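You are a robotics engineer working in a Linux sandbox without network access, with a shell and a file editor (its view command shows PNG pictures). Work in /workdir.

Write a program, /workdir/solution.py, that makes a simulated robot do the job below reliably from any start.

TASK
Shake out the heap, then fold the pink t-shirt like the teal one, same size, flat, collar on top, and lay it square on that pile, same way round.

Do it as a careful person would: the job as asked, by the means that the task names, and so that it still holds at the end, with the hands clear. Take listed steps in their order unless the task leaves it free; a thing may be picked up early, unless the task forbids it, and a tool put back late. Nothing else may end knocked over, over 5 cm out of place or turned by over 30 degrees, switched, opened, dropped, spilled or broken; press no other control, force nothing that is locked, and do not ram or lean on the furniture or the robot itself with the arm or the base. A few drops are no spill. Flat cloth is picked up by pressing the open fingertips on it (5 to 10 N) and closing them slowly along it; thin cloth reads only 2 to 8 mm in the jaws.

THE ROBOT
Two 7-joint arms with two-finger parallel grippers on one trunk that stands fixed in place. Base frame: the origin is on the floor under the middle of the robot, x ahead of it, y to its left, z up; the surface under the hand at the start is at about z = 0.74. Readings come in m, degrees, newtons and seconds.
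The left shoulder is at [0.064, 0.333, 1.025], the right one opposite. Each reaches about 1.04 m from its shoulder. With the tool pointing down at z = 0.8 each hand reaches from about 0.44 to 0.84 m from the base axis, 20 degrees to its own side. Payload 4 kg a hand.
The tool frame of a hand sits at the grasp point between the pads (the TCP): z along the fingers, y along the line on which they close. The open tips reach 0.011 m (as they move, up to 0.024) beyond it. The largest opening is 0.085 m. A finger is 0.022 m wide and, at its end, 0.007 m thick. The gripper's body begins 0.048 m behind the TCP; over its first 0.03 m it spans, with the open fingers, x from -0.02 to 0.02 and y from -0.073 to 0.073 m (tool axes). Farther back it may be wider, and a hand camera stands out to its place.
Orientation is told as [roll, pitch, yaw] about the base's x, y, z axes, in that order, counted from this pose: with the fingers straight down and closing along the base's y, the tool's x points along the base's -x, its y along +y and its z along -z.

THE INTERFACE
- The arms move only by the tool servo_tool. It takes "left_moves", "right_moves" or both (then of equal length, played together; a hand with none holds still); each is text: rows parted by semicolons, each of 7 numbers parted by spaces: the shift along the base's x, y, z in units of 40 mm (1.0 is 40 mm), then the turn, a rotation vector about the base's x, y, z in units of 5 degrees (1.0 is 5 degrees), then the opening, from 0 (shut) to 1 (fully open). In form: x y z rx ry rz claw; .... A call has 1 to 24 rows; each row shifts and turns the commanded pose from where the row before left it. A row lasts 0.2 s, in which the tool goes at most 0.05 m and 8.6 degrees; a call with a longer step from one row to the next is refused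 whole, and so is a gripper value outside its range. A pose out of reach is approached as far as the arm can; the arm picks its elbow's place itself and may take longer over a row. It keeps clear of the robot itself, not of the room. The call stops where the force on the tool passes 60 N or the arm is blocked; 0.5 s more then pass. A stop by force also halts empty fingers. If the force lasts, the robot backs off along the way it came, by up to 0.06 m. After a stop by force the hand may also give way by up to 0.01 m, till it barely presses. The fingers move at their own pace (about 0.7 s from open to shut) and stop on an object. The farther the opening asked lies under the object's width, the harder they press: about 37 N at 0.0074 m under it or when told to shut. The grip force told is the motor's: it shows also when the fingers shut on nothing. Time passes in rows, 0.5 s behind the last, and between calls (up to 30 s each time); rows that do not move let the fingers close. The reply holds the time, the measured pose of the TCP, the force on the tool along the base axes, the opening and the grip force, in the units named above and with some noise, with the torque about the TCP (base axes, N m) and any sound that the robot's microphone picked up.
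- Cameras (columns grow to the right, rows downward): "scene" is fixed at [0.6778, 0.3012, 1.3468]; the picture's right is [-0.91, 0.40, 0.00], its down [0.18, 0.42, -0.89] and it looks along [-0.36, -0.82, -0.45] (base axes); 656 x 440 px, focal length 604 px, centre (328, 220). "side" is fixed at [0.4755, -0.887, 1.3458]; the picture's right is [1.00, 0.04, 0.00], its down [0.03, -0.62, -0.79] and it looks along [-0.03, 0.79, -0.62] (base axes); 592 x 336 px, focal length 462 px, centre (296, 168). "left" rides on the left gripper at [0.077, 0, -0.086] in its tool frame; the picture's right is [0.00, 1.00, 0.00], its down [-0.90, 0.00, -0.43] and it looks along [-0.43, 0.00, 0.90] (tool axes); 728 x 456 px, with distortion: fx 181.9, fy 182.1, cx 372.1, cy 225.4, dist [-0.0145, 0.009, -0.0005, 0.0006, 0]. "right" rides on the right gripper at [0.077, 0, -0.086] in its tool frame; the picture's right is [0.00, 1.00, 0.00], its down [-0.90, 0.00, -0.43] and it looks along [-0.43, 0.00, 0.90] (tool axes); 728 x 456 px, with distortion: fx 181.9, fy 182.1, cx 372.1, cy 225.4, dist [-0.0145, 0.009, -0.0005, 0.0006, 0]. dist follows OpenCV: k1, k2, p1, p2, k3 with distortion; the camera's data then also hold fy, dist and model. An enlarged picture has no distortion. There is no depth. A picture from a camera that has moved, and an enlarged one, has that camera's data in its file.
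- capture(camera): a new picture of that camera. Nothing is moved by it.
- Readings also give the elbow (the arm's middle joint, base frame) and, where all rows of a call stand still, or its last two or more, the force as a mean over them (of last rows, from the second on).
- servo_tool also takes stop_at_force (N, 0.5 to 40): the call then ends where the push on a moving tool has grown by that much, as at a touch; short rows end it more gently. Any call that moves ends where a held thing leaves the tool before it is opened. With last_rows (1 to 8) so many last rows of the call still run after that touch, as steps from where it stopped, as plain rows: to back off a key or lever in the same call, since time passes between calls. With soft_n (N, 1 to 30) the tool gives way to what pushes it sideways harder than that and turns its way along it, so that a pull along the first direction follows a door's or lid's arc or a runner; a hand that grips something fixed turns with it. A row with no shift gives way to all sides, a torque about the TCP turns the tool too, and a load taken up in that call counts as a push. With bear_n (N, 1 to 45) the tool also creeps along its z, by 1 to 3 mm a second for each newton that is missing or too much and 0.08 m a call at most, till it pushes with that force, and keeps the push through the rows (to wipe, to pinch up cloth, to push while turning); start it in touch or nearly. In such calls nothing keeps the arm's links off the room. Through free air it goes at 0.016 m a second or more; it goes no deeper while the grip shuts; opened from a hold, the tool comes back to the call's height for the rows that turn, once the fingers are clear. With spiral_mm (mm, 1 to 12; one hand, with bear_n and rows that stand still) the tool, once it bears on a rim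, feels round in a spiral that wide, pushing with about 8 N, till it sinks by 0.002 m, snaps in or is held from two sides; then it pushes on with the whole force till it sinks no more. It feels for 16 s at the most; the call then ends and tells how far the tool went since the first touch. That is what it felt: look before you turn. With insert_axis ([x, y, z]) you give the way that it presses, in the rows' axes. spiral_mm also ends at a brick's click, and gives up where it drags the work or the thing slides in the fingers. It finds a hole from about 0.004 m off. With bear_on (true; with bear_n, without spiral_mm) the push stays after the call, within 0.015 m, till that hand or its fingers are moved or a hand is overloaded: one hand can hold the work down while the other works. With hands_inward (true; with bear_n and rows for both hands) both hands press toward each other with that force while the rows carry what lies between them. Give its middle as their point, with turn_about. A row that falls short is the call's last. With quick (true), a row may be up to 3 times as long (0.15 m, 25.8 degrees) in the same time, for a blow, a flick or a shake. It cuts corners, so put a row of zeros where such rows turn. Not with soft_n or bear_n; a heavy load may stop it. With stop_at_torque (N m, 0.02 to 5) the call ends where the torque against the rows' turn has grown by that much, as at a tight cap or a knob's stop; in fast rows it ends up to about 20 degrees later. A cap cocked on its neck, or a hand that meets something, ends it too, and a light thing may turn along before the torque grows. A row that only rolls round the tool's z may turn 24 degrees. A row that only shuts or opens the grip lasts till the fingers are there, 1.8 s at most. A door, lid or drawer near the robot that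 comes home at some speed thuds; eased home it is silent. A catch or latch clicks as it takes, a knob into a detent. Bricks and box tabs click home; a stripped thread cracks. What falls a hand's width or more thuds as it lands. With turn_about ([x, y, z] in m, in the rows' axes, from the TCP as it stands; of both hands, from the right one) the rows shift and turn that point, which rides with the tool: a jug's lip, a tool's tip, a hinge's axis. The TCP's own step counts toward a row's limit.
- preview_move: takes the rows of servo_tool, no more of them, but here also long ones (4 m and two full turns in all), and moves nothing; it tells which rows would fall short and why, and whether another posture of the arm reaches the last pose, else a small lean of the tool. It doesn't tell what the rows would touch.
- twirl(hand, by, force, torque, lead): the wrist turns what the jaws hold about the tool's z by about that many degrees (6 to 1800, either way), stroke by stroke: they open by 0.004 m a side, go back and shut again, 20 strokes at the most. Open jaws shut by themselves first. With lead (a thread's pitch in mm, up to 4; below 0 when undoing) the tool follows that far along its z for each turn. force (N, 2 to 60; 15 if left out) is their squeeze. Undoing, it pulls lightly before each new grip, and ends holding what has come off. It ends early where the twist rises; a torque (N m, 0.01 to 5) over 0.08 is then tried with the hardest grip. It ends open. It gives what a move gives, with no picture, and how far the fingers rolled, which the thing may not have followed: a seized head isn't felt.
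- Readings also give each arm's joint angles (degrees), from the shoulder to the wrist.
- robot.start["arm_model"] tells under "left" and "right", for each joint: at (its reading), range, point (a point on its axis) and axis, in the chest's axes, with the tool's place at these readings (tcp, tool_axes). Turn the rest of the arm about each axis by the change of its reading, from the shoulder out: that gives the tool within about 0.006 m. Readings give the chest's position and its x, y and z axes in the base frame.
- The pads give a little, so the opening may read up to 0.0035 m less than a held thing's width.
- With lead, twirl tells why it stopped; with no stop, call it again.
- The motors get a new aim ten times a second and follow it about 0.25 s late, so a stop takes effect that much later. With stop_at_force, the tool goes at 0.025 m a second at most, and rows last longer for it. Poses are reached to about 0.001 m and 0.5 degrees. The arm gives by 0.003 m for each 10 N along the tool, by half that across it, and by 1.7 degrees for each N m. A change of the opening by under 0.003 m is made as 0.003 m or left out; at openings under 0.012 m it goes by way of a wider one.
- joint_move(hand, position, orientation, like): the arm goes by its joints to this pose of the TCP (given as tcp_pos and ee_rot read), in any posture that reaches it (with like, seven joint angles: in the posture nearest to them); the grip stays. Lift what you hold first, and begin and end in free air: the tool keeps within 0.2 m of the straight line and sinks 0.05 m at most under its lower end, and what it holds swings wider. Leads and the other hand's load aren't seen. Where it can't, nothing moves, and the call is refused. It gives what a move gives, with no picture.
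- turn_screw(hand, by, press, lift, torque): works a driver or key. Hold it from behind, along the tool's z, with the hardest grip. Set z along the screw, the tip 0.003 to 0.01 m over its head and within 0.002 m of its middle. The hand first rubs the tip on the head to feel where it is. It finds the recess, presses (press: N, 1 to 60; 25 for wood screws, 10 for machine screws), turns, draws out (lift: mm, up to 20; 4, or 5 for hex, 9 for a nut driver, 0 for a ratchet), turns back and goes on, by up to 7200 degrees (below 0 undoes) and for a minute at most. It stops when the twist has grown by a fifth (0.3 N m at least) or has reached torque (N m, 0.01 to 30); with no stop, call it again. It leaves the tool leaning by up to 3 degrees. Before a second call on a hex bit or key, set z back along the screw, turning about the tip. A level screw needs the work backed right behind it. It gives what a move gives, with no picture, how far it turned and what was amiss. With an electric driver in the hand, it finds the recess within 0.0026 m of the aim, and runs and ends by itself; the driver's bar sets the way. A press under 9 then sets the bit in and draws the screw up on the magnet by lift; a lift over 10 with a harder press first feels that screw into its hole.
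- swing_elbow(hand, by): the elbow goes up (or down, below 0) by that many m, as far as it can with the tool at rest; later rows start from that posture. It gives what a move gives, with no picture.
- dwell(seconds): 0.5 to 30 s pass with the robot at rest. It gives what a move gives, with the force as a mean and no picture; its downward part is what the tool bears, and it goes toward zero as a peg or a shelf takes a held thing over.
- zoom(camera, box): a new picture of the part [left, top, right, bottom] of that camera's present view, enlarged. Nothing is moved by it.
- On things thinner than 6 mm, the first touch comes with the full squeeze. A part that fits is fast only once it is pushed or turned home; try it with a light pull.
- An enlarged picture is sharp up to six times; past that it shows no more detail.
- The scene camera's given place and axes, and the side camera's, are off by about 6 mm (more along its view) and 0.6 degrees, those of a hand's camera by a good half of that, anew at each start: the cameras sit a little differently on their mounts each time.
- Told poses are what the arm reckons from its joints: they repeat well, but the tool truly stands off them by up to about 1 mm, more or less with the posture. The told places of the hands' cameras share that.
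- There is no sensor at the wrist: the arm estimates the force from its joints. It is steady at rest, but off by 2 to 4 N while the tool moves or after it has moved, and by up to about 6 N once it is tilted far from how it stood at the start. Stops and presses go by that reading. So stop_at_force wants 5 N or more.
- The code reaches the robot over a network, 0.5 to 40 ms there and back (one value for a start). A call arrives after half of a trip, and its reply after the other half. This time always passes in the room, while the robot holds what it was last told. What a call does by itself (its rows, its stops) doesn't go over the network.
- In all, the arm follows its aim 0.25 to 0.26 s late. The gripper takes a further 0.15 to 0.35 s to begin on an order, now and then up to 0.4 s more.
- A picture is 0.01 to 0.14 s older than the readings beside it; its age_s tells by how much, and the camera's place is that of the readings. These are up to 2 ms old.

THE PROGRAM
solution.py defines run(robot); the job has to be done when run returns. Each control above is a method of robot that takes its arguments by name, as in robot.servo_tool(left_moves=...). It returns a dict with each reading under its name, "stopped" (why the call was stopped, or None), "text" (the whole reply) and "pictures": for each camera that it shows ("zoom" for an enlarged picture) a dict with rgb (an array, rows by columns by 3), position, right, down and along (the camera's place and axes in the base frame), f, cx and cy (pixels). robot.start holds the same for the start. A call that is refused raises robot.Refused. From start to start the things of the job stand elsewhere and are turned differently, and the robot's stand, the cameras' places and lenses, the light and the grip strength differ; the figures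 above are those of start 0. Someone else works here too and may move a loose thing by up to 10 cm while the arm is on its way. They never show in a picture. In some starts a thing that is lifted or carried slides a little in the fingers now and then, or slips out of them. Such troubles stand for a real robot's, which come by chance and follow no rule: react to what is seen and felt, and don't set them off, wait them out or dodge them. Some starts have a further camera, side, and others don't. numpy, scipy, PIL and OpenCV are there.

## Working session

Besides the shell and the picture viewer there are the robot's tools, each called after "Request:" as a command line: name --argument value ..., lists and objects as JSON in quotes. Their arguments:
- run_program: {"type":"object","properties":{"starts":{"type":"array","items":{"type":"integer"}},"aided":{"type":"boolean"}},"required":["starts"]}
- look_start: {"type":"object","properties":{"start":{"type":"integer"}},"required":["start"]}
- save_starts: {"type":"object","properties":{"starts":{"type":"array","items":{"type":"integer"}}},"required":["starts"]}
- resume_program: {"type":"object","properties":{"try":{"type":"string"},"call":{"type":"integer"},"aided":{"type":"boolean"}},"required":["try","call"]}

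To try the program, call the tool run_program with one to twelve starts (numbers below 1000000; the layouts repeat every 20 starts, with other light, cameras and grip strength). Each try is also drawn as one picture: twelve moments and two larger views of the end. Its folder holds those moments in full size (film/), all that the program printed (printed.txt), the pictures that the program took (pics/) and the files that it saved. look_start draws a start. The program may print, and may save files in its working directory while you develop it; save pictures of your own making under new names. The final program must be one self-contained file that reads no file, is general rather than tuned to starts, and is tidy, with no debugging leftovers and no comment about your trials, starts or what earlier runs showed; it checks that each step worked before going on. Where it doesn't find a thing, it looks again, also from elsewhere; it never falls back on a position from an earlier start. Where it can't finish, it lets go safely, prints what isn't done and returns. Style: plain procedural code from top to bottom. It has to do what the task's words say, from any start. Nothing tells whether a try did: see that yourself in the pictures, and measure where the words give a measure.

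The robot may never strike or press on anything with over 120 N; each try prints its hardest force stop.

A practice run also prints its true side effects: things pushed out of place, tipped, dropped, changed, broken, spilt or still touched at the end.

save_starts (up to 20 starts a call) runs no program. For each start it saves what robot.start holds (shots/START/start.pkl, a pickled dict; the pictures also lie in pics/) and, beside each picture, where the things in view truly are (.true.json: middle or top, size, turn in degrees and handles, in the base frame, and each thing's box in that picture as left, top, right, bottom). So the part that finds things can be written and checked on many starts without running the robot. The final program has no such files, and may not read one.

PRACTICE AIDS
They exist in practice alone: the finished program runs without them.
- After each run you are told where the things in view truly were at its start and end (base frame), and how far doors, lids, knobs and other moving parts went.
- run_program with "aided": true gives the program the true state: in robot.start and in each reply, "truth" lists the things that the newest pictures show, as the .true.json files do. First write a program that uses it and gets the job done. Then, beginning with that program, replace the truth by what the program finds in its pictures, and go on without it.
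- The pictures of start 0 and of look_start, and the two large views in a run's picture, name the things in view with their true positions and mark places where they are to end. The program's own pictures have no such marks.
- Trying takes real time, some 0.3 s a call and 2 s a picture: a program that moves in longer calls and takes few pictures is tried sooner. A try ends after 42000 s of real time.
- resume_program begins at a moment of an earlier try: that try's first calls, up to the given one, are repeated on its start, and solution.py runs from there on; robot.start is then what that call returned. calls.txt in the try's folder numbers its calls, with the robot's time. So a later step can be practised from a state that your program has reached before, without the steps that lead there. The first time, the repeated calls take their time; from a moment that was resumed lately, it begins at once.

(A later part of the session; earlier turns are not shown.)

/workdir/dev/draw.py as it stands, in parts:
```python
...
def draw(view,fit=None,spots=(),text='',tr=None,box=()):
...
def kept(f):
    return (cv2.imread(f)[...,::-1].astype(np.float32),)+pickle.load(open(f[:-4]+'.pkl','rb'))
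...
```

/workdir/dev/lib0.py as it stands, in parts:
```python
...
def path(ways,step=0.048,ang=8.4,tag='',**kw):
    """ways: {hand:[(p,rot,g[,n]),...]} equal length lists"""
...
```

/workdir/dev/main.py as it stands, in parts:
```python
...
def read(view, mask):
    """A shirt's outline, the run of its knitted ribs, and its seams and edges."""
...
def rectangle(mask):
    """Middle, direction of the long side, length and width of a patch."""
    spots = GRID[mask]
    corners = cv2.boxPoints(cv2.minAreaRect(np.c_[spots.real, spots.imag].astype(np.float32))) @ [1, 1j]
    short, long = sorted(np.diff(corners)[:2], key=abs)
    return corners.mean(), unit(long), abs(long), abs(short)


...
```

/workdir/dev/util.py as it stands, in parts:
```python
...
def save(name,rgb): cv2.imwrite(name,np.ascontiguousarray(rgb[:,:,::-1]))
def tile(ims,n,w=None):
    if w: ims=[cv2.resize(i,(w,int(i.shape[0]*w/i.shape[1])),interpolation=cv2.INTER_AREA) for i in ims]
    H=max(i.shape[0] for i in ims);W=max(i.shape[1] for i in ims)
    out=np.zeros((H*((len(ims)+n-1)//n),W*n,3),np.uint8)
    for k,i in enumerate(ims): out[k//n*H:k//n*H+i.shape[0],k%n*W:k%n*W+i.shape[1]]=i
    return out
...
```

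View /workdir/view/a.png

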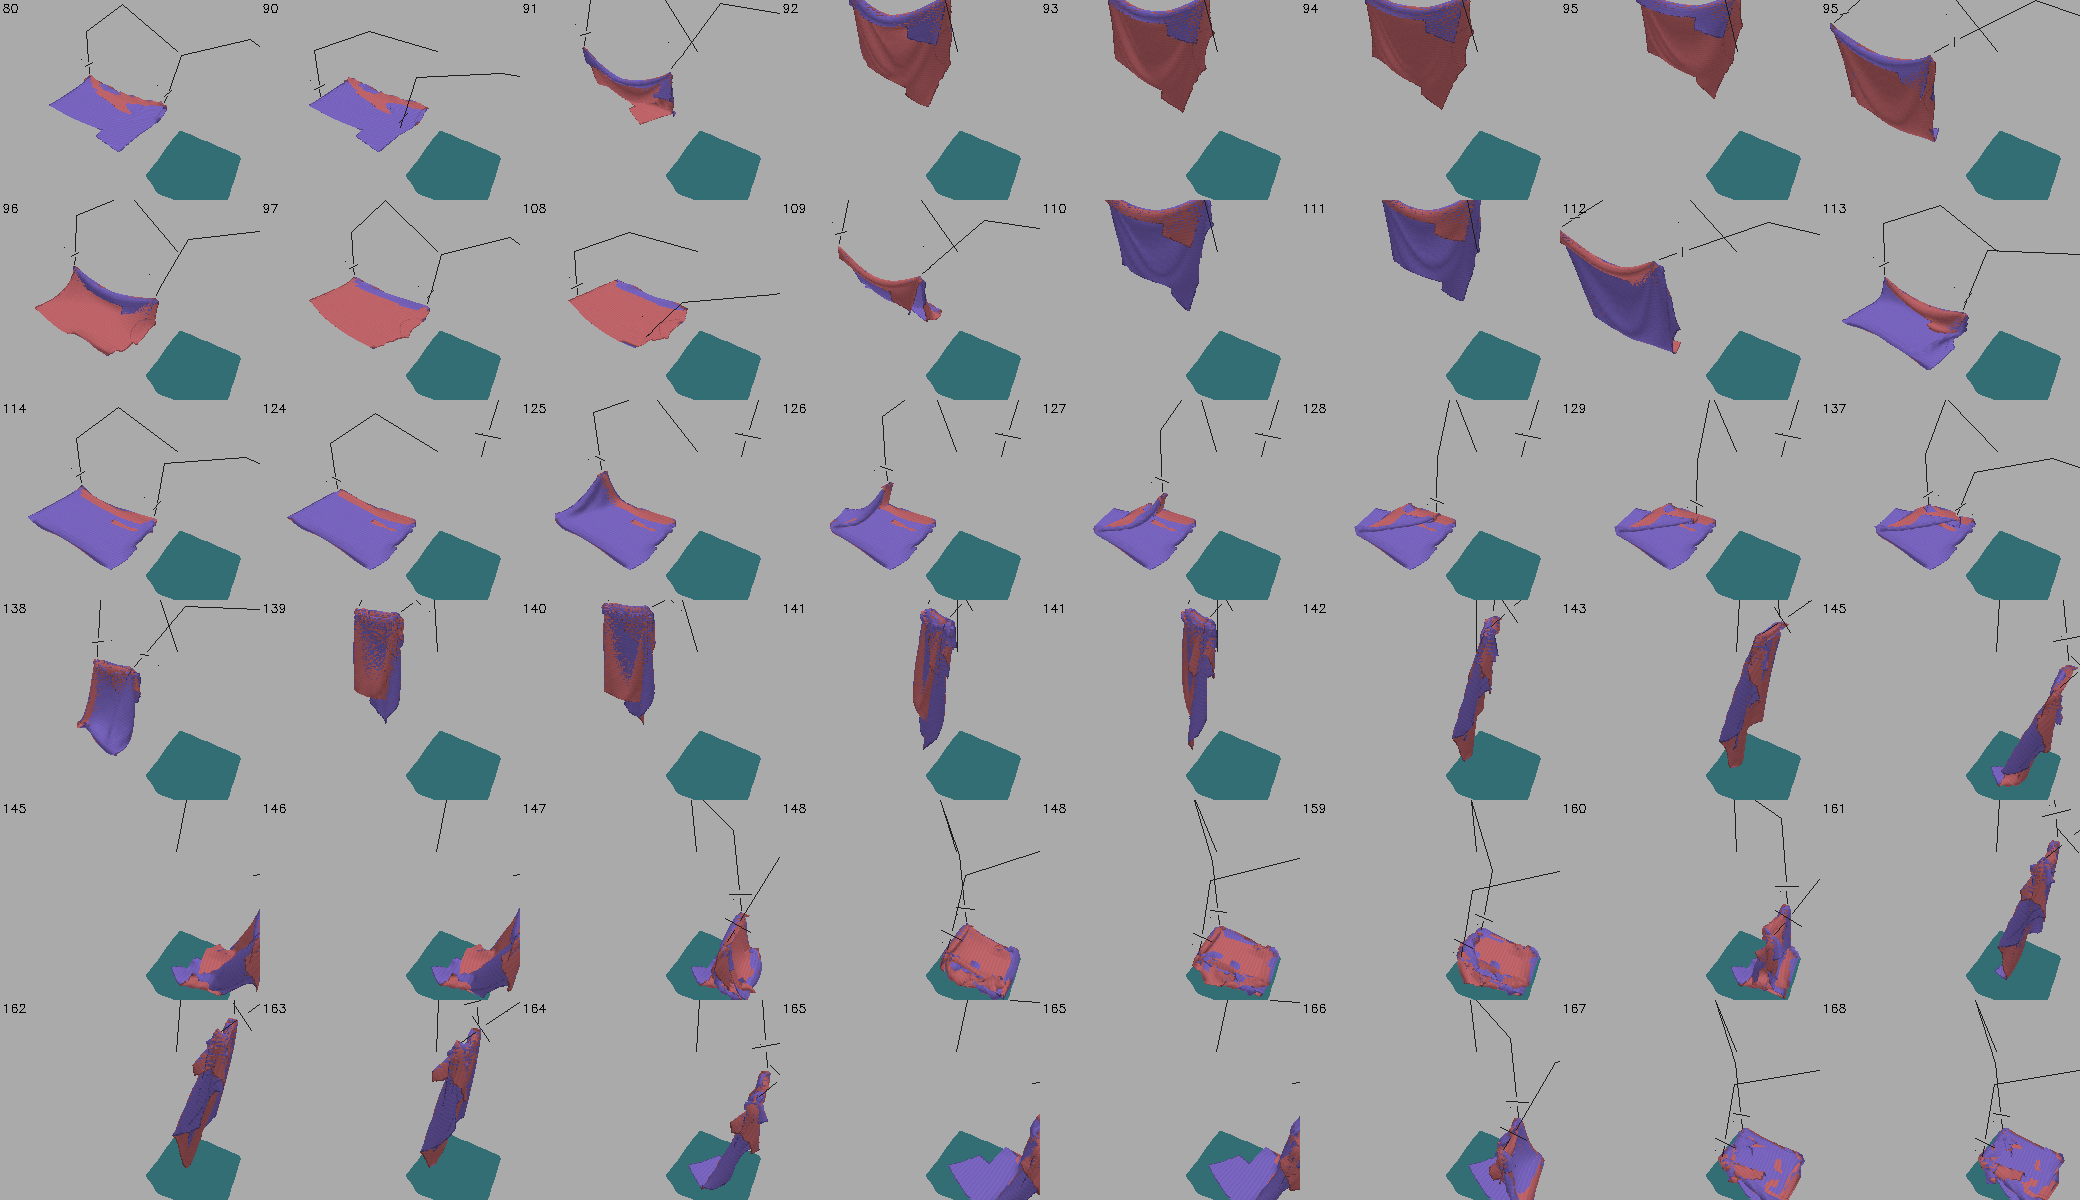

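```bash
cd /workdir; cp dev/main.py solution.py; cp dev/main.py dev/main_r4.py
```

```text
(no output)
```

Request:
run_program --starts '[24,25,26,27,28,29,30,31,32,33,34,35]' --aided true

```text
start 24: the program ran to its end; ended at 304 s after 208 calls; force stops 0; side effects: none; picture: runs/019_start24/film.png
truly, at the start (base frame, m): pink t-shirt middle [0.563, -0.432, 0.781], its own corners (two of the hem, then the upper outer ends) [[0.469, -0.539, 0.742], [0.547, -0.424, 0.741], [0.6, -0.541, 0.743], [0.464, -0.464, 0.741]], the middle of its top edge [0.628, -0.307, 0.749], 13% lying open; folded teal t-shirt middle [0.497, -0.068, 0.769], turned -70.0 degrees; folded grey t-shirt middle [0.508, -0.062, 0.749], turned -73.0 degrees
truly, at the end (base frame, m): pink t-shirt middle [0.493, -0.074, 0.796], its own corners (two of the hem, then the upper outer ends) [[0.59, -0.006, 0.784], [0.613, -0.059, 0.788], [0.565, -0.016, 0.81], [0.505, -0.095, 0.787]], the middle of its top edge [0.641, 0.013, 0.781], 27% lying open; folded teal t-shirt middle [0.497, -0.068, 0.769], turned -70.0 degrees; folded grey t-shirt middle [0.508, -0.062, 0.749], turned -73.0 degrees
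On the pile: it is not square on the pile; a part sticks out or is missing
Traceback (most recent call last):
  File "solution.py", line 1252, in run
    pair = open_further()
  File "solution.py", line 943, in open_further
    late(7000)  #D
    ~~~~^^^^^^
  File "solution.py", line 52, in late
    if time.time() - now["t0"] > limit: raise TimeoutError("late")  #D
                                        ^^^^^^^^^^^^^^^^^^^^^^^^^^
TimeoutError: late

Not done: it is not square on the pile; a part sticks out or is missing

start 25: the program ran to its end; ended at 406 s after 270 calls; force stops 0; side effects: none; picture: runs/019_start25/film.png
truly, at the start (base frame, m): pink t-shirt middle [0.55, -0.439, 0.783], its own corners (two of the hem, then the upper outer ends) [[0.55, -0.554, 0.742], [0.568, -0.492, 0.741], [0.681, -0.434, 0.751], [0.609, -0.489, 0.741]], the middle of its top edge [0.573, -0.365, 0.763], 13% lying open; folded teal t-shirt middle [0.526, -0.003, 0.769], turned -83.0 degrees; folded grey t-shirt middle [0.54, 0.01, 0.749], turned -86.0 degrees
truly, at the end (base frame, m): pink t-shirt middle [0.512, -0.019, 0.792], its own corners (two of the hem, then the upper outer ends) [[0.64, 0.026, 0.781], [0.666, -0.067, 0.782], [0.598, 0.051, 0.805], [0.559, -0.091, 0.78]], the middle of its top edge [0.683, 0.047, 0.781], 28% lying open; folded teal t-shirt middle [0.526, -0.003, 0.769], turned -83.0 degrees; folded grey t-shirt middle [0.54, 0.01, 0.749], turned -86.0 degrees
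truly, parts that move: light switch rocker turns from -7 (shut) to 7 (open) degrees: 7 at the start, 7 to 7 on the way, 7 at the end
Looking again, because stopped in row 1 (left hand): the held thing left the tool; the commanded pose is now the measured one
On the pile: a part sticks out or is missing; the collar is not on top in the middle
Traceback (most recent call last):
  File "solution.py", line 1252, in run
    pair = open_further()
  File "solution.py", line 943, in open_further
    late(7000)  #D
    ~~~~^^^^^^
  File "solution.py", line 52, in late
    if time.time() - now["t0"] > limit: raise TimeoutError("late")  #D
                                        ^^^^^^^^^^^^^^^^^^^^^^^^^^
TimeoutError: late

Not done: a part sticks out or is missing; the collar is not on top in the middle

start 26: the program ran to its end; ended at 315 s after 186 calls; force stops 0; side effects: none; picture: runs/019_start26/film.png
truly, at the start (base frame, m): pink t-shirt middle [0.557, -0.432, 0.781], its own corners (two of the hem, then the upper outer ends) [[0.524, -0.293, 0.742], [0.572, -0.423, 0.741], [0.446, -0.398, 0.743], [0.588, -0.332, 0.741]], the middle of its top edge [0.62, -0.556, 0.749], 13% lying open; folded teal t-shirt middle [0.488, 0.023, 0.769], turned -92.0 degrees; folded grey t-shirt middle [0.505, 0.024, 0.749], turned -94.0 degrees
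truly, at the end (base frame, m): pink t-shirt middle [0.555, -0.548, 0.747], its own corners (two of the hem, then the upper outer ends) [[0.47, -0.324, 0.754], [0.612, -0.197, 0.744], [0.225, -0.546, 0.741], [0.696, -0.762, 0.741]], the middle of its top edge [0.498, -0.807, 0.747], 59% lying open; folded teal t-shirt middle [0.488, 0.023, 0.769], turned -92.0 degrees; folded grey t-shirt middle [0.505, 0.024, 0.749], turned -94.0 degrees
 open_further
    keep("tip" if doubt > 2.2 else "hem", seen, fit if crease else None, [spot]); late(7500)  #D
                                                                                  ~~~~^^^^^^
  File "solution.py", line 52, in late
    if time.time() - now["t0"] > limit: raise TimeoutError("late")  #D
                                        ^^^^^^^^^^^^^^^^^^^^^^^^^^
TimeoutError: late

Not done: the shirt is not folded

start 27: the program ran to its end; ended at 443 s after 296 calls; force stops 0; side effects: none; picture: runs/019_start27/film.png
truly, at the start (base frame, m): pink t-shirt middle [0.568, -0.419, 0.783], its own corners (two of the hem, then the upper outer ends) [[0.535, -0.308, 0.742], [0.536, -0.372, 0.741], [0.443, -0.46, 0.751], [0.497, -0.387, 0.741]], the middle of its top edge [0.566, -0.495, 0.763], 13% lying open; folded teal t-shirt middle [0.425, -0.076, 0.769], turned -94.0 degrees; folded grey t-shirt middle [0.442, -0.078, 0.749], turned -96.0 degrees
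truly, at the end (base frame, m): pink t-shirt middle [0.402, -0.08, 0.797], its own corners (two of the hem, then the upper outer ends) [[0.486, -0.107, 0.792], [0.499, -0.097, 0.795], [0.488, -0.022, 0.81], [0.425, -0.057, 0.78]], the middle of its top edge [0.597, -0.015, 0.792], 26% lying open; folded teal t-shirt middle [0.425, -0.076, 0.769], turned -94.0 degrees; folded grey t-shirt middle [0.442, -0.078, 0.749], turned -96.0 degrees
Looking again, because stopped in row 1 (left hand): the held thing left the tool; the commanded pose is now the measured one
On the pile: it is not square on the pile; it is too long or short; a part sticks out or is missing; the collar is not on top in the middle; it is creased
Traceback (most recent call last):
  File "solution.py", line 1252, in run
    pair = open_further()
  File "solution.py", line 943, in open_further
    late(7000)  #D
    ~~~~^^^^^^
  File "solution.py", line 52, in late
    if time.time() - now["t0"] > limit: raise TimeoutError("late")  #D
                                        ^^^^^^^^^^^^^^^^^^^^^^^^^^
TimeoutError: late

Not done: it is not square on the pile; it is too long or short; a part sticks out or is missing; the collar is not on top in the middle; it is creased

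start 28: the program ran to its end; ended at 334 s after 221 calls; force stops 0; side effects: none; picture: runs/019_start28/film.png
truly, at the start (base frame, m): pink t-shirt middle [0.574, -0.429, 0.783], its own corners (two of the hem, then the upper outer ends) [[0.643, -0.337, 0.742], [0.592, -0.375, 0.741], [0.466, -0.354, 0.751], [0.557, -0.354, 0.741]], the middle of its top edge [0.511, -0.474, 0.763], 13% lying open; folded teal t-shirt middle [0.485, -0.056, 0.769], turned -84.0 degrees; folded grey t-shirt middle [0.5, -0.045, 0.749], turned -87.0 degrees
truly, at the end (base frame, m): pink t-shirt middle [0.468, -0.08, 0.791], its own corners (two of the hem, then the upper outer ends) [[0.583, -0.047, 0.781], [0.62, -0.147, 0.781], [0.574, -0.026, 0.797], [0.483, -0.125, 0.78]], the middle of its top edge [0.646, -0.012, 0.781], 30% lying open; folded teal t-shirt middle [0.485, -0.056, 0.769], turned -84.0 degrees; folded grey t-shirt middle [0.5, -0.045, 0.749], turned -87.0 degrees
On the pile: it is not square on the pile; it is too wide or narrow; it is too long or short; a part sticks out or is missing; the collar is not on top in the middle
Traceback (most recent call last):
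  File "solution.py", line 1252, in run
    pair = open_further()
  File "solution.py", line 943, in open_further
    late(7000)  #D
    ~~~~^^^^^^
  File "solution.py", line 52, in late
    if time.time() - now["t0"] > limit: raise TimeoutError("late")  #D
                                        ^^^^^^^^^^^^^^^^^^^^^^^^^^
TimeoutError: late

Not done: it is not square on the pile; it is too wide or narrow; it is too long or short; a part sticks out or is missing; the collar is not on top in the middle

start 29: the program ran to its end; ended at 338 s after 213 calls; force stops 0; side effects: none; picture: runs/019_start29/film.png
truly, at the start (base frame, m): pink t-shirt middle [0.557, -0.443, 0.783], its own corners (two of the hem, then the upper outer ends) [[0.625, -0.536, 0.742], [0.603, -0.476, 0.741], [0.66, -0.362, 0.751], [0.634, -0.449, 0.741]], the middle of its top edge [0.532, -0.37, 0.763], 13% lying open; folded teal t-shirt middle [0.55, -0.046, 0.769], turned -103.0 degrees; folded grey t-shirt middle [0.565, -0.041, 0.749], turned -106.0 degrees
truly, at the end (base frame, m): pink t-shirt middle [0.553, -0.557, 0.747], its own corners (two of the hem, then the upper outer ends) [[0.279, -0.802, 0.742], [0.281, -0.323, 0.745], [0.638, -0.259, 0.748], [0.685, -0.741, 0.741]], the middle of its top edge [0.466, -0.541, 0.746], 62% lying open; folded teal t-shirt middle [0.55, -0.046, 0.769], turned -103.0 degrees
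Looking again, because stopped in row 4 (right hand): the held thing left the tool; the commanded pose is now the measured one
 open_further
    keep("tip" if doubt > 2.2 else "hem", seen, fit if crease else None, [spot]); late(7500)  #D
                                                                                  ~~~~^^^^^^
  File "solution.py", line 52, in late
    if time.time() - now["t0"] > limit: raise TimeoutError("late")  #D
                                        ^^^^^^^^^^^^^^^^^^^^^^^^^^
TimeoutError: late

Not done: the shirt is not folded

start 30: the program ran to its end; ended at 367 s after 220 calls; force stops 0; side effects: none; picture: runs/019_start30/film.png
truly, at the start (base frame, m): pink t-shirt middle [0.559, -0.434, 0.781], its own corners (two of the hem, then the upper outer ends) [[0.429, -0.376, 0.742], [0.561, -0.416, 0.741], [0.466, -0.501, 0.743], [0.499, -0.348, 0.741]], the middle of its top edge [0.697, -0.458, 0.749], 13% lying open; folded teal t-shirt middle [0.539, -0.011, 0.769], turned -78.0 degrees; folded grey t-shirt middle [0.551, 0.002, 0.749], turned -80.0 degrees
truly, at the end (base frame, m): pink t-shirt middle [0.458, -0.568, 0.746], its own corners (two of the hem, then the upper outer ends) [[0.578, -0.937, 0.742], [0.231, -0.866, 0.747], [0.244, -0.318, 0.753], [0.502, -0.489, 0.741]], the middle of its top edge [0.554, -0.279, 0.742], 77% lying open; folded teal t-shirt middle [0.539, -0.011, 0.769], turned -78.0 degrees
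n
    pair = open_further()
  File "solution.py", line 957, in open_further
    keep("side", seen, fit, [p[0] for p in pair]); late(8800)  #D
                                                   ~~~~^^^^^^
  File "solution.py", line 52, in late
    if time.time() - now["t0"] > limit: raise TimeoutError("late")  #D
                                        ^^^^^^^^^^^^^^^^^^^^^^^^^^
TimeoutError: late

Not done: the shirt is not folded

start 31: the program ran to its end; ended at 322 s after 179 calls; force stops 0; side effects: none; picture: runs/019_start31/film.png
truly, at the start (base frame, m): pink t-shirt middle [0.566, -0.442, 0.783], its own corners (two of the hem, then the upper outer ends) [[0.678, -0.471, 0.742], [0.622, -0.438, 0.741], [0.595, -0.314, 0.751], [0.629, -0.398, 0.741]], the middle of its top edge [0.501, -0.401, 0.763], 13% lying open; folded teal t-shirt middle [0.485, -0.059, 0.769], turned -78.0 degrees; folded grey t-shirt middle [0.498, -0.046, 0.749], turned -80.0 degrees
truly, at the end (base frame, m): pink t-shirt middle [0.541, -0.655, 0.757], its own corners (two of the hem, then the upper outer ends) [[0.608, -0.439, 0.756], [0.678, -0.288, 0.758], [0.31, -0.652, 0.749], [0.568, -0.878, 0.743]], the middle of its top edge [0.472, -0.847, 0.756], 40% lying open; folded teal t-shirt middle [0.485, -0.059, 0.769], turned -78.0 degrees; folded grey t-shirt middle [0.498, -0.046, 0.749], turned -80.0 degrees
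Looking again, because the cloth is not in the fingers
 open_further
    keep("tip" if doubt > 2.2 else "hem", seen, fit if crease else None, [spot]); late(7500)  #D
                                                                                  ~~~~^^^^^^
  File "solution.py", line 52, in late
    if time.time() - now["t0"] > limit: raise TimeoutError("late")  #D
                                        ^^^^^^^^^^^^^^^^^^^^^^^^^^
TimeoutError: late

Not done: the shirt is not folded

start 32: the program ran to its end; ended at 444 s after 276 calls; force stops 0; side effects: none; picture: runs/019_start32/film.png
truly, at the start (base frame, m): pink t-shirt middle [0.554, -0.418, 0.783], its own corners (two of the hem, then the upper outer ends) [[0.442, -0.388, 0.742], [0.498, -0.421, 0.741], [0.525, -0.546, 0.751], [0.491, -0.462, 0.741]], the middle of its top edge [0.619, -0.459, 0.763], 13% lying open; folded teal t-shirt middle [0.455, -0.013, 0.769], turned -90.0 degrees; folded grey t-shirt middle [0.472, -0.01, 0.749], turned -92.0 degrees
truly, at the end (base frame, m): pink t-shirt middle [0.475, -0.298, 0.772], its own corners (two of the hem, then the upper outer ends) [[0.375, -0.36, 0.742], [0.407, -0.328, 0.817], [0.488, -0.343, 0.787], [0.574, -0.293, 0.741]], the middle of its top edge [0.52, -0.303, 0.775], 18% lying open; folded teal t-shirt middle [0.455, -0.013, 0.769], turned -90.0 degrees; folded grey t-shirt middle [0.472, -0.01, 0.749], turned -92.0 degrees
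Looking again, because stopped in row 1 (left hand): the held thing left the tool; the commanded pose is now the measured one
Looking again, because stopped in row 1 (left hand): the held thing left the tool; the commanded pose is now the measured one
Looking again, because stopped in row 3 (right hand): the held thing left the tool; the commanded pose is now the measured one
 open_further
    keep("tip" if doubt > 2.2 else "hem", seen, fit if crease else None, [spot]); late(7500)  #D
                                                                                  ~~~~^^^^^^
  File "solution.py", line 52, in late
    if time.time() - now["t0"] > limit: raise TimeoutError("late")  #D
                                        ^^^^^^^^^^^^^^^^^^^^^^^^^^
TimeoutError: late

Not done: the shirt is not folded

start 33: the program ran to its end; ended at 351 s after 234 calls; force stops 0; side effects: none; picture: runs/019_start33/film.png
truly, at the start (base frame, m): pink t-shirt middle [0.569, -0.419, 0.783], its own corners (two of the hem, then the upper outer ends) [[0.545, -0.306, 0.742], [0.54, -0.37, 0.741], [0.441, -0.45, 0.751], [0.501, -0.382, 0.741]], the middle of its top edge [0.56, -0.496, 0.763], 13% lying open; folded teal t-shirt middle [0.582, -0.086, 0.769], turned -84.0 degrees; folded grey t-shirt middle [0.596, -0.075, 0.749], turned -87.0 degrees
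truly, at the end (base frame, m): pink t-shirt middle [0.433, -0.702, 0.748], its own corners (two of the hem, then the upper outer ends) [[0.379, -0.406, 0.744], [0.451, -0.486, 0.741], [0.222, -0.97, 0.744], [0.724, -0.639, 0.741]], the middle of its top edge [0.534, -0.936, 0.761], 69% lying open
truly, parts that move: light switch rocker turns from -7 (shut) to 7 (open) degrees: 7 at the start, 7 to 7 on the way, 7 at the end
On the pile: it is not square on the pile; it is too wide or narrow; it is too long or short; a part sticks out or is missing
 open_further
    keep("tip" if doubt > 2.2 else "hem", seen, fit if crease else None, [spot]); late(7500)  #D
                                                                                  ~~~~^^^^^^
  File "solution.py", line 52, in late
    if time.time() - now["t0"] > limit: raise TimeoutError("late")  #D
                                        ^^^^^^^^^^^^^^^^^^^^^^^^^^
TimeoutError: late

Not done: the shirt is not folded

start 34: the program ran to its end; ended at 319 s after 186 calls; force stops 0; side effects: none; picture: runs/019_start34/film.png
truly, at the start (base frame, m): pink t-shirt middle [0.556, -0.443, 0.783], its own corners (two of the hem, then the upper outer ends) [[0.618, -0.54, 0.742], [0.6, -0.479, 0.741], [0.664, -0.369, 0.751], [0.633, -0.454, 0.741]], the middle of its top edge [0.536, -0.369, 0.763], 13% lying open; folded teal t-shirt middle [0.557, -0.047, 0.769], turned -70.0 degrees; folded grey t-shirt middle [0.567, -0.041, 0.749], turned -73.0 degrees
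truly, at the end (base frame, m): pink t-shirt middle [0.565, -0.671, 0.75], its own corners (two of the hem, then the upper outer ends) [[0.288, -0.453, 0.742], [0.679, -0.277, 0.757], [0.501, -0.658, 0.741], [0.494, -0.921, 0.741]], the middle of its top edge [0.683, -0.917, 0.742], 56% lying open; folded teal t-shirt middle [0.557, -0.047, 0.769], turned -70.0 degrees
 open_further
    keep("tip" if doubt > 2.2 else "hem", seen, fit if crease else None, [spot]); late(7500)  #D
                                                                                  ~~~~^^^^^^
  File "solution.py", line 52, in late
    if time.time() - now["t0"] > limit: raise TimeoutError("late")  #D
                                        ^^^^^^^^^^^^^^^^^^^^^^^^^^
TimeoutError: late

Not done: the shirt is not folded

start 35: the program ran to its end; ended at 364 s after 229 calls; force stops 0; side effects: none; picture: runs/019_start35/film.png
truly, at the start (base frame, m): pink t-shirt middle [0.552, -0.441, 0.783], its own corners (two of the hem, then the upper outer ends) [[0.583, -0.552, 0.742], [0.584, -0.488, 0.741], [0.678, -0.402, 0.751], [0.623, -0.474, 0.741]], the middle of its top edge [0.555, -0.364, 0.763], 13% lying open; folded teal t-shirt middle [0.542, -0.029, 0.769], turned -101.0 degrees; folded grey t-shirt middle [0.557, -0.027, 0.749], turned -104.0 degrees
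truly, at the end (base frame, m): pink t-shirt middle [0.433, -0.543, 0.746], its own corners (two of the hem, then the upper outer ends) [[0.549, -0.868, 0.753], [0.26, -0.804, 0.755], [0.292, -0.311, 0.742], [0.546, -0.447, 0.741]], the middle of its top edge [0.451, -0.258, 0.742], 72% lying open; folded teal t-shirt middle [0.538, -0.025, 0.769], turned -102.0 degrees
Looking again, because the collar does not lie in the middle
n
    pair = open_further()
  File "solution.py", line 957, in open_further
    keep("side", seen, fit, [p[0] for p in pair]); late(8800)  #D
                                                   ~~~~^^^^^^
  File "solution.py", line 52, in late
    if time.time() - now["t0"] > limit: raise TimeoutError("late")  #D
                                        ^^^^^^^^^^^^^^^^^^^^^^^^^^
TimeoutError: late

Not done: the shirt is not folded
```

```bash
cd /workdir; cat dev/brief.sh; cat dev/sheet.py; for k in 24 25 26 27 28 29 30 31 32 33 34 35; do echo "== $k: $(ls runs/019_start$k/v*.png | sed 's/.*v[0-9]*_//;s/.png//' | tr '\n' ' ')"; done; grep -h "result \[" runs/019_start*/log.txt | cut -c1-330
```

```text
grep -v "^ *pic" $1/log.txt | grep "^\[\|  [lr]:\|SHORT\|TROUBLE" | sed 's/F\[.*q\[/q[/; s/real.*(/(/; s/\(0\.[0-9][0-9]\)[0-9]*/\1/g; s/\(1\.[0-9][0-9]\)[0-9]*/\1/g; s/,//g' | tr -s ' ' | tr '\n' ' ' | sed 's/ \[\([a-z ]*[a-z]\) /\n[\1 /g'
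import sys,glob; sys.path.insert(0,'/workdir/dev')
import draw,util,cv2,numpy as np
# usage: sheet.py N W tags(comma) box runs...
n,w,tags=int(sys.argv[1]),int(sys.argv[2]),sys.argv[3].split(',')
ims=[]
for r in sys.argv[4:]:
    for f in sorted(glob.glob(r+'/v*.png')):
        tag=f.split('/v')[-1][:-4]
        if tags!=['all'] and not any(tag[3:]==s for s in tags) or tag[3:]=='pile': continue
        v,fit,spots,tr,cr=draw.kept(f)
        box=(0.2,0.86,-0.42,0.34) if 'result' in tag else (0.2,0.86,-0.86,-0.1) if tag[3:] in('hover','lift') else (0.12,0.86,-1.15,-0.1)
        im=draw.draw(v,fit,spots,'',tr,box); im=cv2.resize(im,(w,int(im.shape[0]*w/im.shape[1])),interpolation=cv2.INTER_AREA)
        cv2.putText(im,r.split('start')[-1]+' '+tag+(f" {fit['score']:.2f}" if fit else ''),(3,im.shape[0]-6),0,0.5,(255,255,0),1); ims.append(im)
util.save('/workdir/view/a.png',util.tile(ims,n))
== 24: pile pile tip tip side side fold_side half hover hover hover lift result 
== 25: pile pile tip tip tip tip hem side fold_side half hover hover hover lift result 
== 26: pile pile tip tip tip hem side tip tip 
== 27: pile pile tip tip hem tip tip side side fold_side half hover hover hover lift result 
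== 28: pile pile tip tip hem side side fold_side half hover hover hover lift result 
== 29: pile pile tip tip side side fold_side half hover hover hover lift tip hem 
== 30: pile pile tip tip side side side side hem side side side 
== 31: pile pile tip tip hem tip side tip tip 
== 32: pile pile tip tip tip tip hem side side fold_side half hover hover hover lift tip 
== 33: pile pile tip side side fold_side half hover hover hover lift result side hem 
== 34: pile pile tip tip hem tip side hem hem 
== 35: pile pile tip tip hem side fold_side half hover hover hover lift tip side side 
  result [ 0.005  0.005  0.021 -0.006] out 0.022 -0.021 turn 4.838 collar 0.801 0.016 1.0 creased 0.005 ['it is not square on the pile', 'a part sticks out or is missing'] {'name': 'folded teal t-shirt', 'centre': [0.497, -0.068, 0.769], 'size': [0.286, 0.372, 0.02], 'yaw': -70.0, 'tilt': 0, 'foot_top_z': [0.76, 0.779]}
  result [ 0.009  0.011  0.017 -0.003] out 0.025 -0.012 turn 4.711 collar 0.789 0.028 1.0 creased 0.005 ['a part sticks out or is missing', 'the collar is not on top in the middle'] {'name': 'folded teal t-shirt', 'centre': [0.526, -0.003, 0.769], 'size': [0.286, 0.372, 0.02], 'yaw': -83.0, 'tilt': 0, 'foot_top_z': [0.76, 0.779]
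  result [ 0.003  0.024  0.019 -0.01 ] out 0.027 -0.029 turn 6.239 collar 0.379 0.008 1.0 creased 0.015 ['it is not square on the pile', 'it is too long or short', 'a part sticks out or is missing', 'the collar is not on top in the middle', 'it is creased'] {'name': 'folded teal t-shirt', 'centre': [0.425, -0.076, 0.769], 'size'
  result [ 0.017  0.022  0.035 -0.005] out 0.029 -0.008 turn 4.966 collar 0.835 0.026 1.0 creased 0.011 ['it is not square on the pile', 'it is too wide or narrow', 'it is too long or short', 'a part sticks out or is missing', 'the collar is not on top in the middle'] {'name': 'folded teal t-shirt', 'centre': [0.485, -0.056, 0.7
  result [ 0.009  0.022  0.032 -0.009] out 0.024 -0.008 turn 4.074 collar 0.871 -0.001 1.0 creased 0.008 ['it is not square on the pile', 'it is too wide or narrow', 'it is too long or short', 'a part sticks out or is missing'] {}
```

```bash
cd /workdir; python3 dev/sheet.py 5 400 half,lift,result runs/019_start24 runs/019_start25 runs/019_start27 runs/019_start28 runs/019_start33 2>&1 | tail -3
```

```text
(no output)
```

View /workdir/view/a.png

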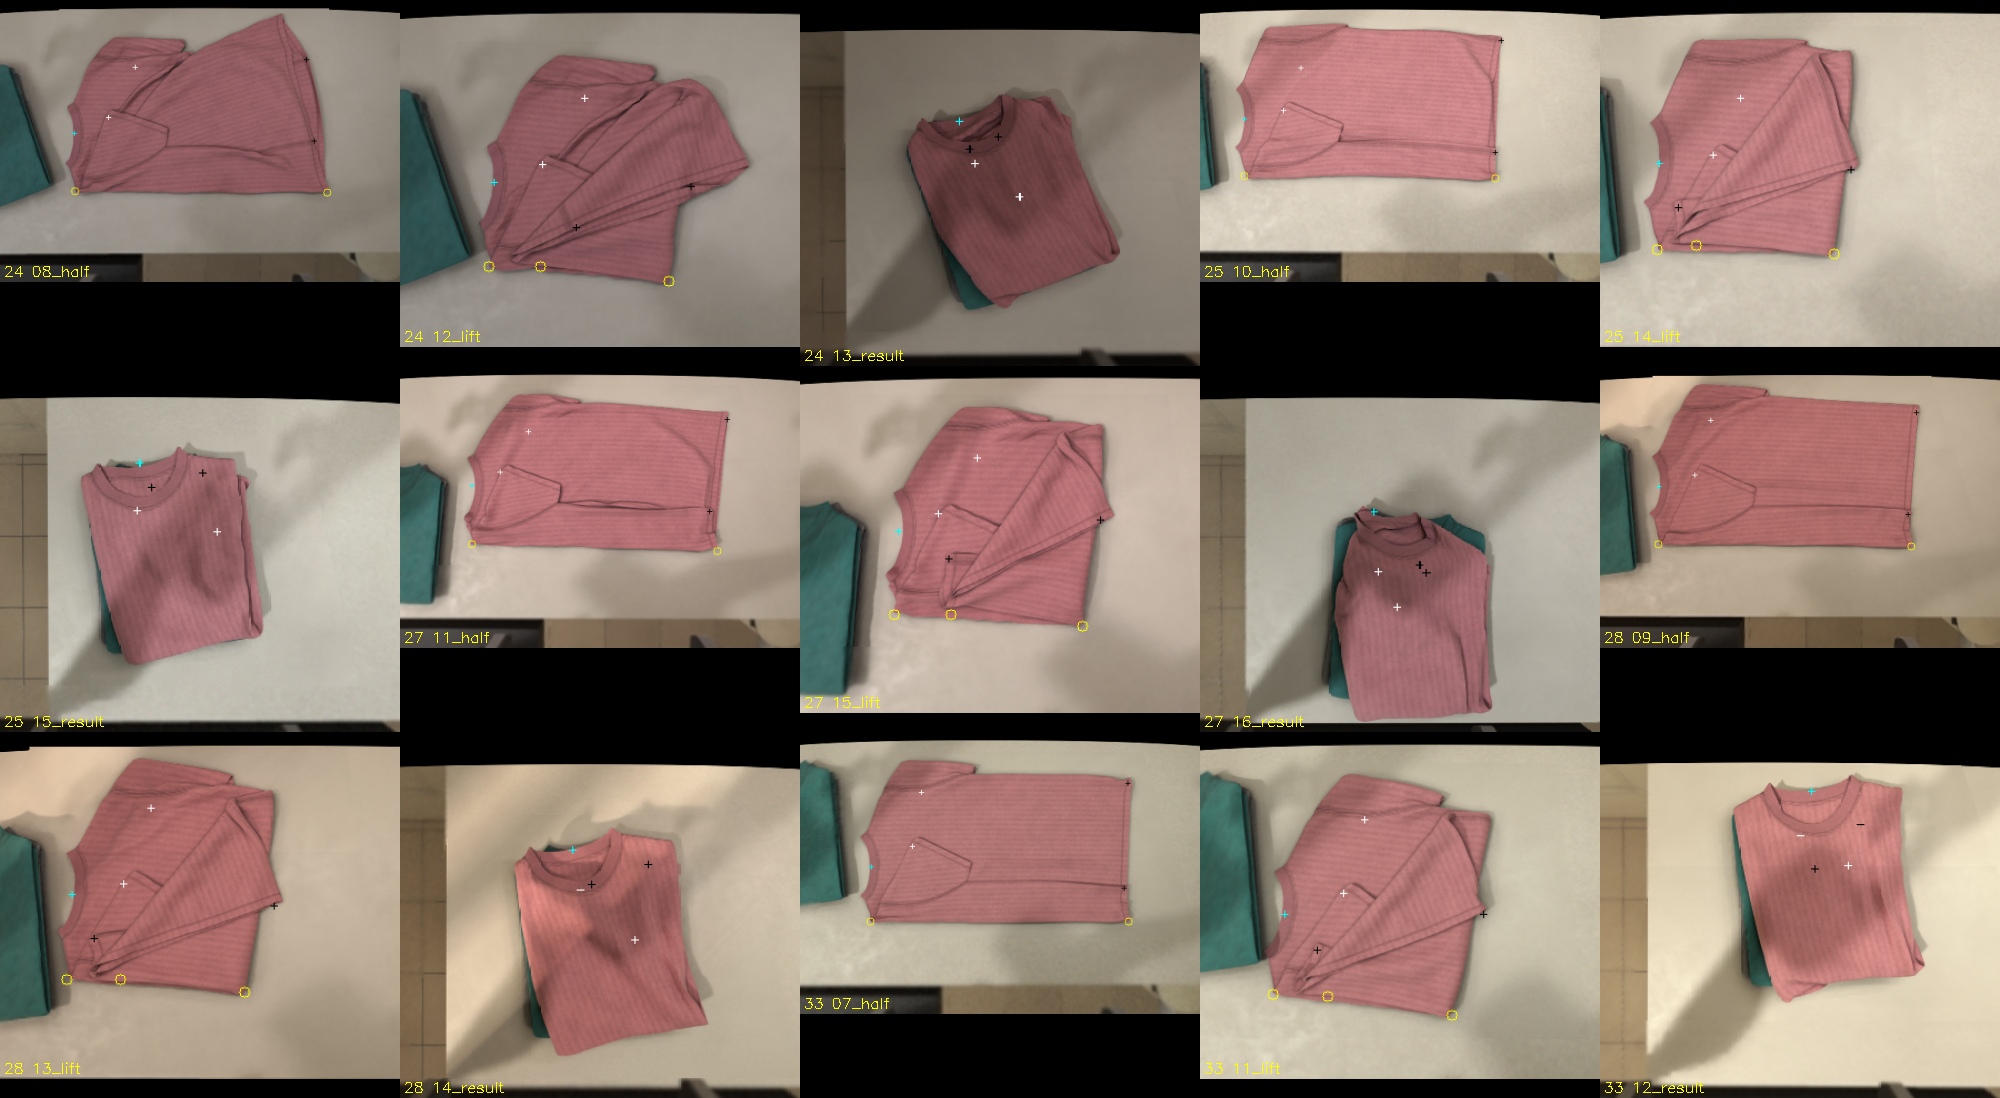

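```bash
cd /workdir; cat dev/draw.py dev/util.py; cat > dev/res.py <<'PY'
import sys,glob,re; sys.path.insert(0,'/workdir/dev')
import draw,util,cv2,numpy as np,pickle
import main as M
# results in the pile's frame with the true pile rectangle
ims=[]; W=int(sys.argv[2]); S=W/0.44
for r in sys.argv[3:]:
    log=open(r+'/log.txt').read()
    m=re.findall(r"  pile \((.*?)\) (\S+) (\S+) (\S+)",log)[-1]; mid=complex(m[0]); ax=np.exp(1j*np.radians(float(m[1])))
    t=re.findall(r"teal t-shirt', 'centre': \[(\S+), (\S+), .*?'yaw': (\S+),",log)
    for f in sorted(glob.glob(r+'/v*result.png')):
        v,fit,spots,tr,cr=draw.kept(f)
        if t: mid=complex(float(t[-1][0]),float(t[-1][1])); ax=np.exp(1j*np.radians(float(t[-1][2])+90))
        H=int(0.50*S); u,w=np.meshgrid(np.arange(W),np.arange(H)); z=mid+ax*((H/2-w)/S+1j*(W/2-u)/S)
        im=cv2.remap(v.astype(np.uint8),((z.imag-M.Y0)/M.RES).astype(np.float32),((z.real-M.X0)/M.RES).astype(np.float32),cv2.INTER_CUBIC)
        im=np.clip(im*(190/np.percentile(im,90)),0,255).astype(np.uint8)
        for g,c in((0,(255,255,0)),(0.025,(255,0,0))):
            cv2.rectangle(im,(int(W/2-(.143+g)*S),int(H/2-(.186+g)*S)),(int(W/2+(.143+g)*S),int(H/2+(.186+g)*S)),c,1)
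        cv2.putText(im,r.split('/')[-1]+' '+f.split('/v')[-1][:2],(3,H-6),0,0.5,(0,0,255),1); ims.append(im)
util.save('/workdir/view/a.png',util.tile(ims,int(sys.argv[1])))
PY
python3 dev/res.py 3 600 runs/019_start{24,25,27,28,33}
```

```text
import sys,pickle,glob; sys.path.insert(0,'/workdir/dev')
import util,numpy as np,cv2
import main as M
def px(p): return (int(round((p.imag-M.Y0)/M.RES)),int(round((p.real-M.X0)/M.RES)))
def show(a,x0=0.12,x1=0.86,y0=-1.15,y1=-0.1):
    return np.ascontiguousarray(a[int((x0-M.X0)/M.RES):int((x1-M.X0)/M.RES),int((y0-M.Y0)/M.RES):int((y1-M.Y0)/M.RES)][::-1,::-1])
def draw(view,fit=None,spots=(),text='',tr=None,box=()):
    im=np.clip(view,0,255).astype(np.uint8).copy()
    if fit:
        q=M.both_sides(M.dots(M.OUTLINE,0.012)[0]); z=M.on_table(fit,q)[0]; over=M.beside(fit['origin']+fit['axis']*q,fit['fold'])<0
        for p,o in zip(z,over): cv2.circle(im,px(p),1,(0,160,0) if o else (0,0,255),-1)
    for p in spots: cv2.circle(im,px(p),5,(255,255,0),1)
    if tr and 'own_corners' in tr:
        for p,c in zip(tr['own_corners']+[tr['neck']],[(0,0,0),(0,0,0),(255,255,255),(255,255,255),(0,255,255)]): cv2.drawMarker(im,px(complex(*p[:2])),c,cv2.MARKER_CROSS,7)
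    im=show(im,*box)
    for i,s in enumerate(text.split('\n')): cv2.putText(im,s,(3,14+16*i),0,0.48,(0,0,0),1)
    return im
def kept(f):
    return (cv2.imread(f)[...,::-1].astype(np.float32),)+pickle.load(open(f[:-4]+'.pkl','rb'))
def setup():
    M.now.update(table=0.74,top=0.779,shoulder={'left':np.array([0.064,0.333,1.025]),'right':np.array([0.064,-0.333,1.025])})
def sheet(runs,n=5,w=None,skip=('pile',),only=None):
    ims=[]
    for r in runs:
        for f in sorted(glob.glob(r+'/v*.png')):
            tag=f.split('/v')[-1][:-4]
            if any(s in tag for s in skip) or (only and not any(s in tag for s in only)): continue
            v,fit,spots,tr,cr=kept(f)
            ims.append(draw(v,fit,spots,r.split('start')[-1]+' '+tag+(f" {fit['score']:.2f}" if fit else '')+(f" open {tr.get('lies_open')}" if tr else ''),tr,(0.12,0.86,-0.75,0.3) if 'result' in tag else ()))
    util.save('/workdir/view/a.png',util.tile(ims,n,w))
if __name__=='__main__': sheet(sys.argv[2:],int(sys.argv[1]),380)
import numpy as np, cv2, json, pickle, glob
def load(png):
    c=json.load(open(png[:-4]+'.json'))
    c={k:(np.array(v) if isinstance(v,list) else v) for k,v in c.items()}
    c['rgb']=cv2.imread(png)[:,:,::-1].copy()
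    return c
def project(c,P):
    P=np.asarray(P,float); d=P-np.asarray(c['position'])
    z=d@np.asarray(c['along']); z=np.where(z>1e-3,z,np.nan)
    x=d@np.asarray(c['right'])/z; y=d@np.asarray(c['down'])/z
    if 'dist' in c and c['dist'] is not None:
        k1,k2,p1,p2,k3=c['dist']; r2=x*x+y*y; r2=np.where(r2>7,np.nan,r2)
        s=1+k1*r2+k2*r2*r2+k3*r2**3
        x,y=x*s+2*p1*x*y+p2*(r2+2*x*x), y*s+p1*(r2+2*y*y)+2*p2*x*y
    return np.stack([c['f']*x+c['cx'],c.get('fy',c['f'])*y+c['cy']],-1)
def ortho(c,z,x0=0.1,x1=1.0,y0=-1.5,y1=0.5,res=0.002):
    xs=np.arange(x1,x0,-res); ys=np.arange(y1,y0,-res)
    X,Y=np.meshgrid(xs,ys,indexing='ij')
    uv=np.nan_to_num(project(c,np.stack([X,Y,np.full_like(X,z)],-1)),nan=-9).astype(np.float32)
    return cv2.remap(c['rgb'],uv[...,0],uv[...,1],cv2.INTER_LINEAR)
def grid(im,x1=1.0,y1=0.5,res=0.002,step=0.1):
    im=im.copy()
    for x in np.arange(np.floor(x1/step)*step,x1-im.shape[0]*res,-step):
        r=int(round((x1-x)/res)); cv2.line(im,(0,r),(8,r),(255,255,0),1); cv2.putText(im,f'{x:.1f}',(10,r+4),0,0.35,(255,255,0),1)
    for y in np.arange(np.floor(y1/step)*step,y1-im.shape[1]*res,-step):
        r=int(round((y1-y)/res)); cv2.line(im,(r,0),(r,8),(255,255,0),1); cv2.putText(im,f'{y:.1f}',(r-12,20),0,0.35,(255,255,0),1)
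    return im
def save(name,rgb): cv2.imwrite(name,np.ascontiguousarray(rgb[:,:,::-1]))
def tile(ims,n,w=None):
    if w: ims=[cv2.resize(i,(w,int(i.shape[0]*w/i.shape[1])),interpolation=cv2.INTER_AREA) for i in ims]
    H=max(i.shape[0] for i in ims);W=max(i.shape[1] for i in ims)
    out=np.zeros((H*((len(ims)+n-1)//n),W*n,3),np.uint8)
    for k,i in enumerate(ims): out[k//n*H:k//n*H+i.shape[0],k%n*W:k%n*W+i.shape[1]]=i
    return out
import re,ast,os
def pics(run):
    out=[]
    for l in open(run+'/log.txt'):
        m=re.match(r"\s+pic (\S+) (.*?) ?(\{.*\})?\s*$",l)
        if m: out.append((run+'/pics/'+m[1],m[2].strip(),ast.literal_eval(m[3]) if m[3] else None))
    return out
def marks(im,t,x1,y1,res):
    if not t: return im
    for p,n in zip(t['own_corners']+[t['neck']],['H1','H2','S1','S2','N']):
        c=(int((y1-p[1])/res),int((x1-p[0])/res)); cv2.circle(im,c,2,(0,0,255),-1); cv2.putText(im,n,(c[0]+3,c[1]-3),0,0.38,(0,0,160),1)
    return im
def label(im,s):
    im=im.copy(); cv2.putText(im,s,(3,im.shape[0]-5),0,0.45,(255,255,255),1); return im
```

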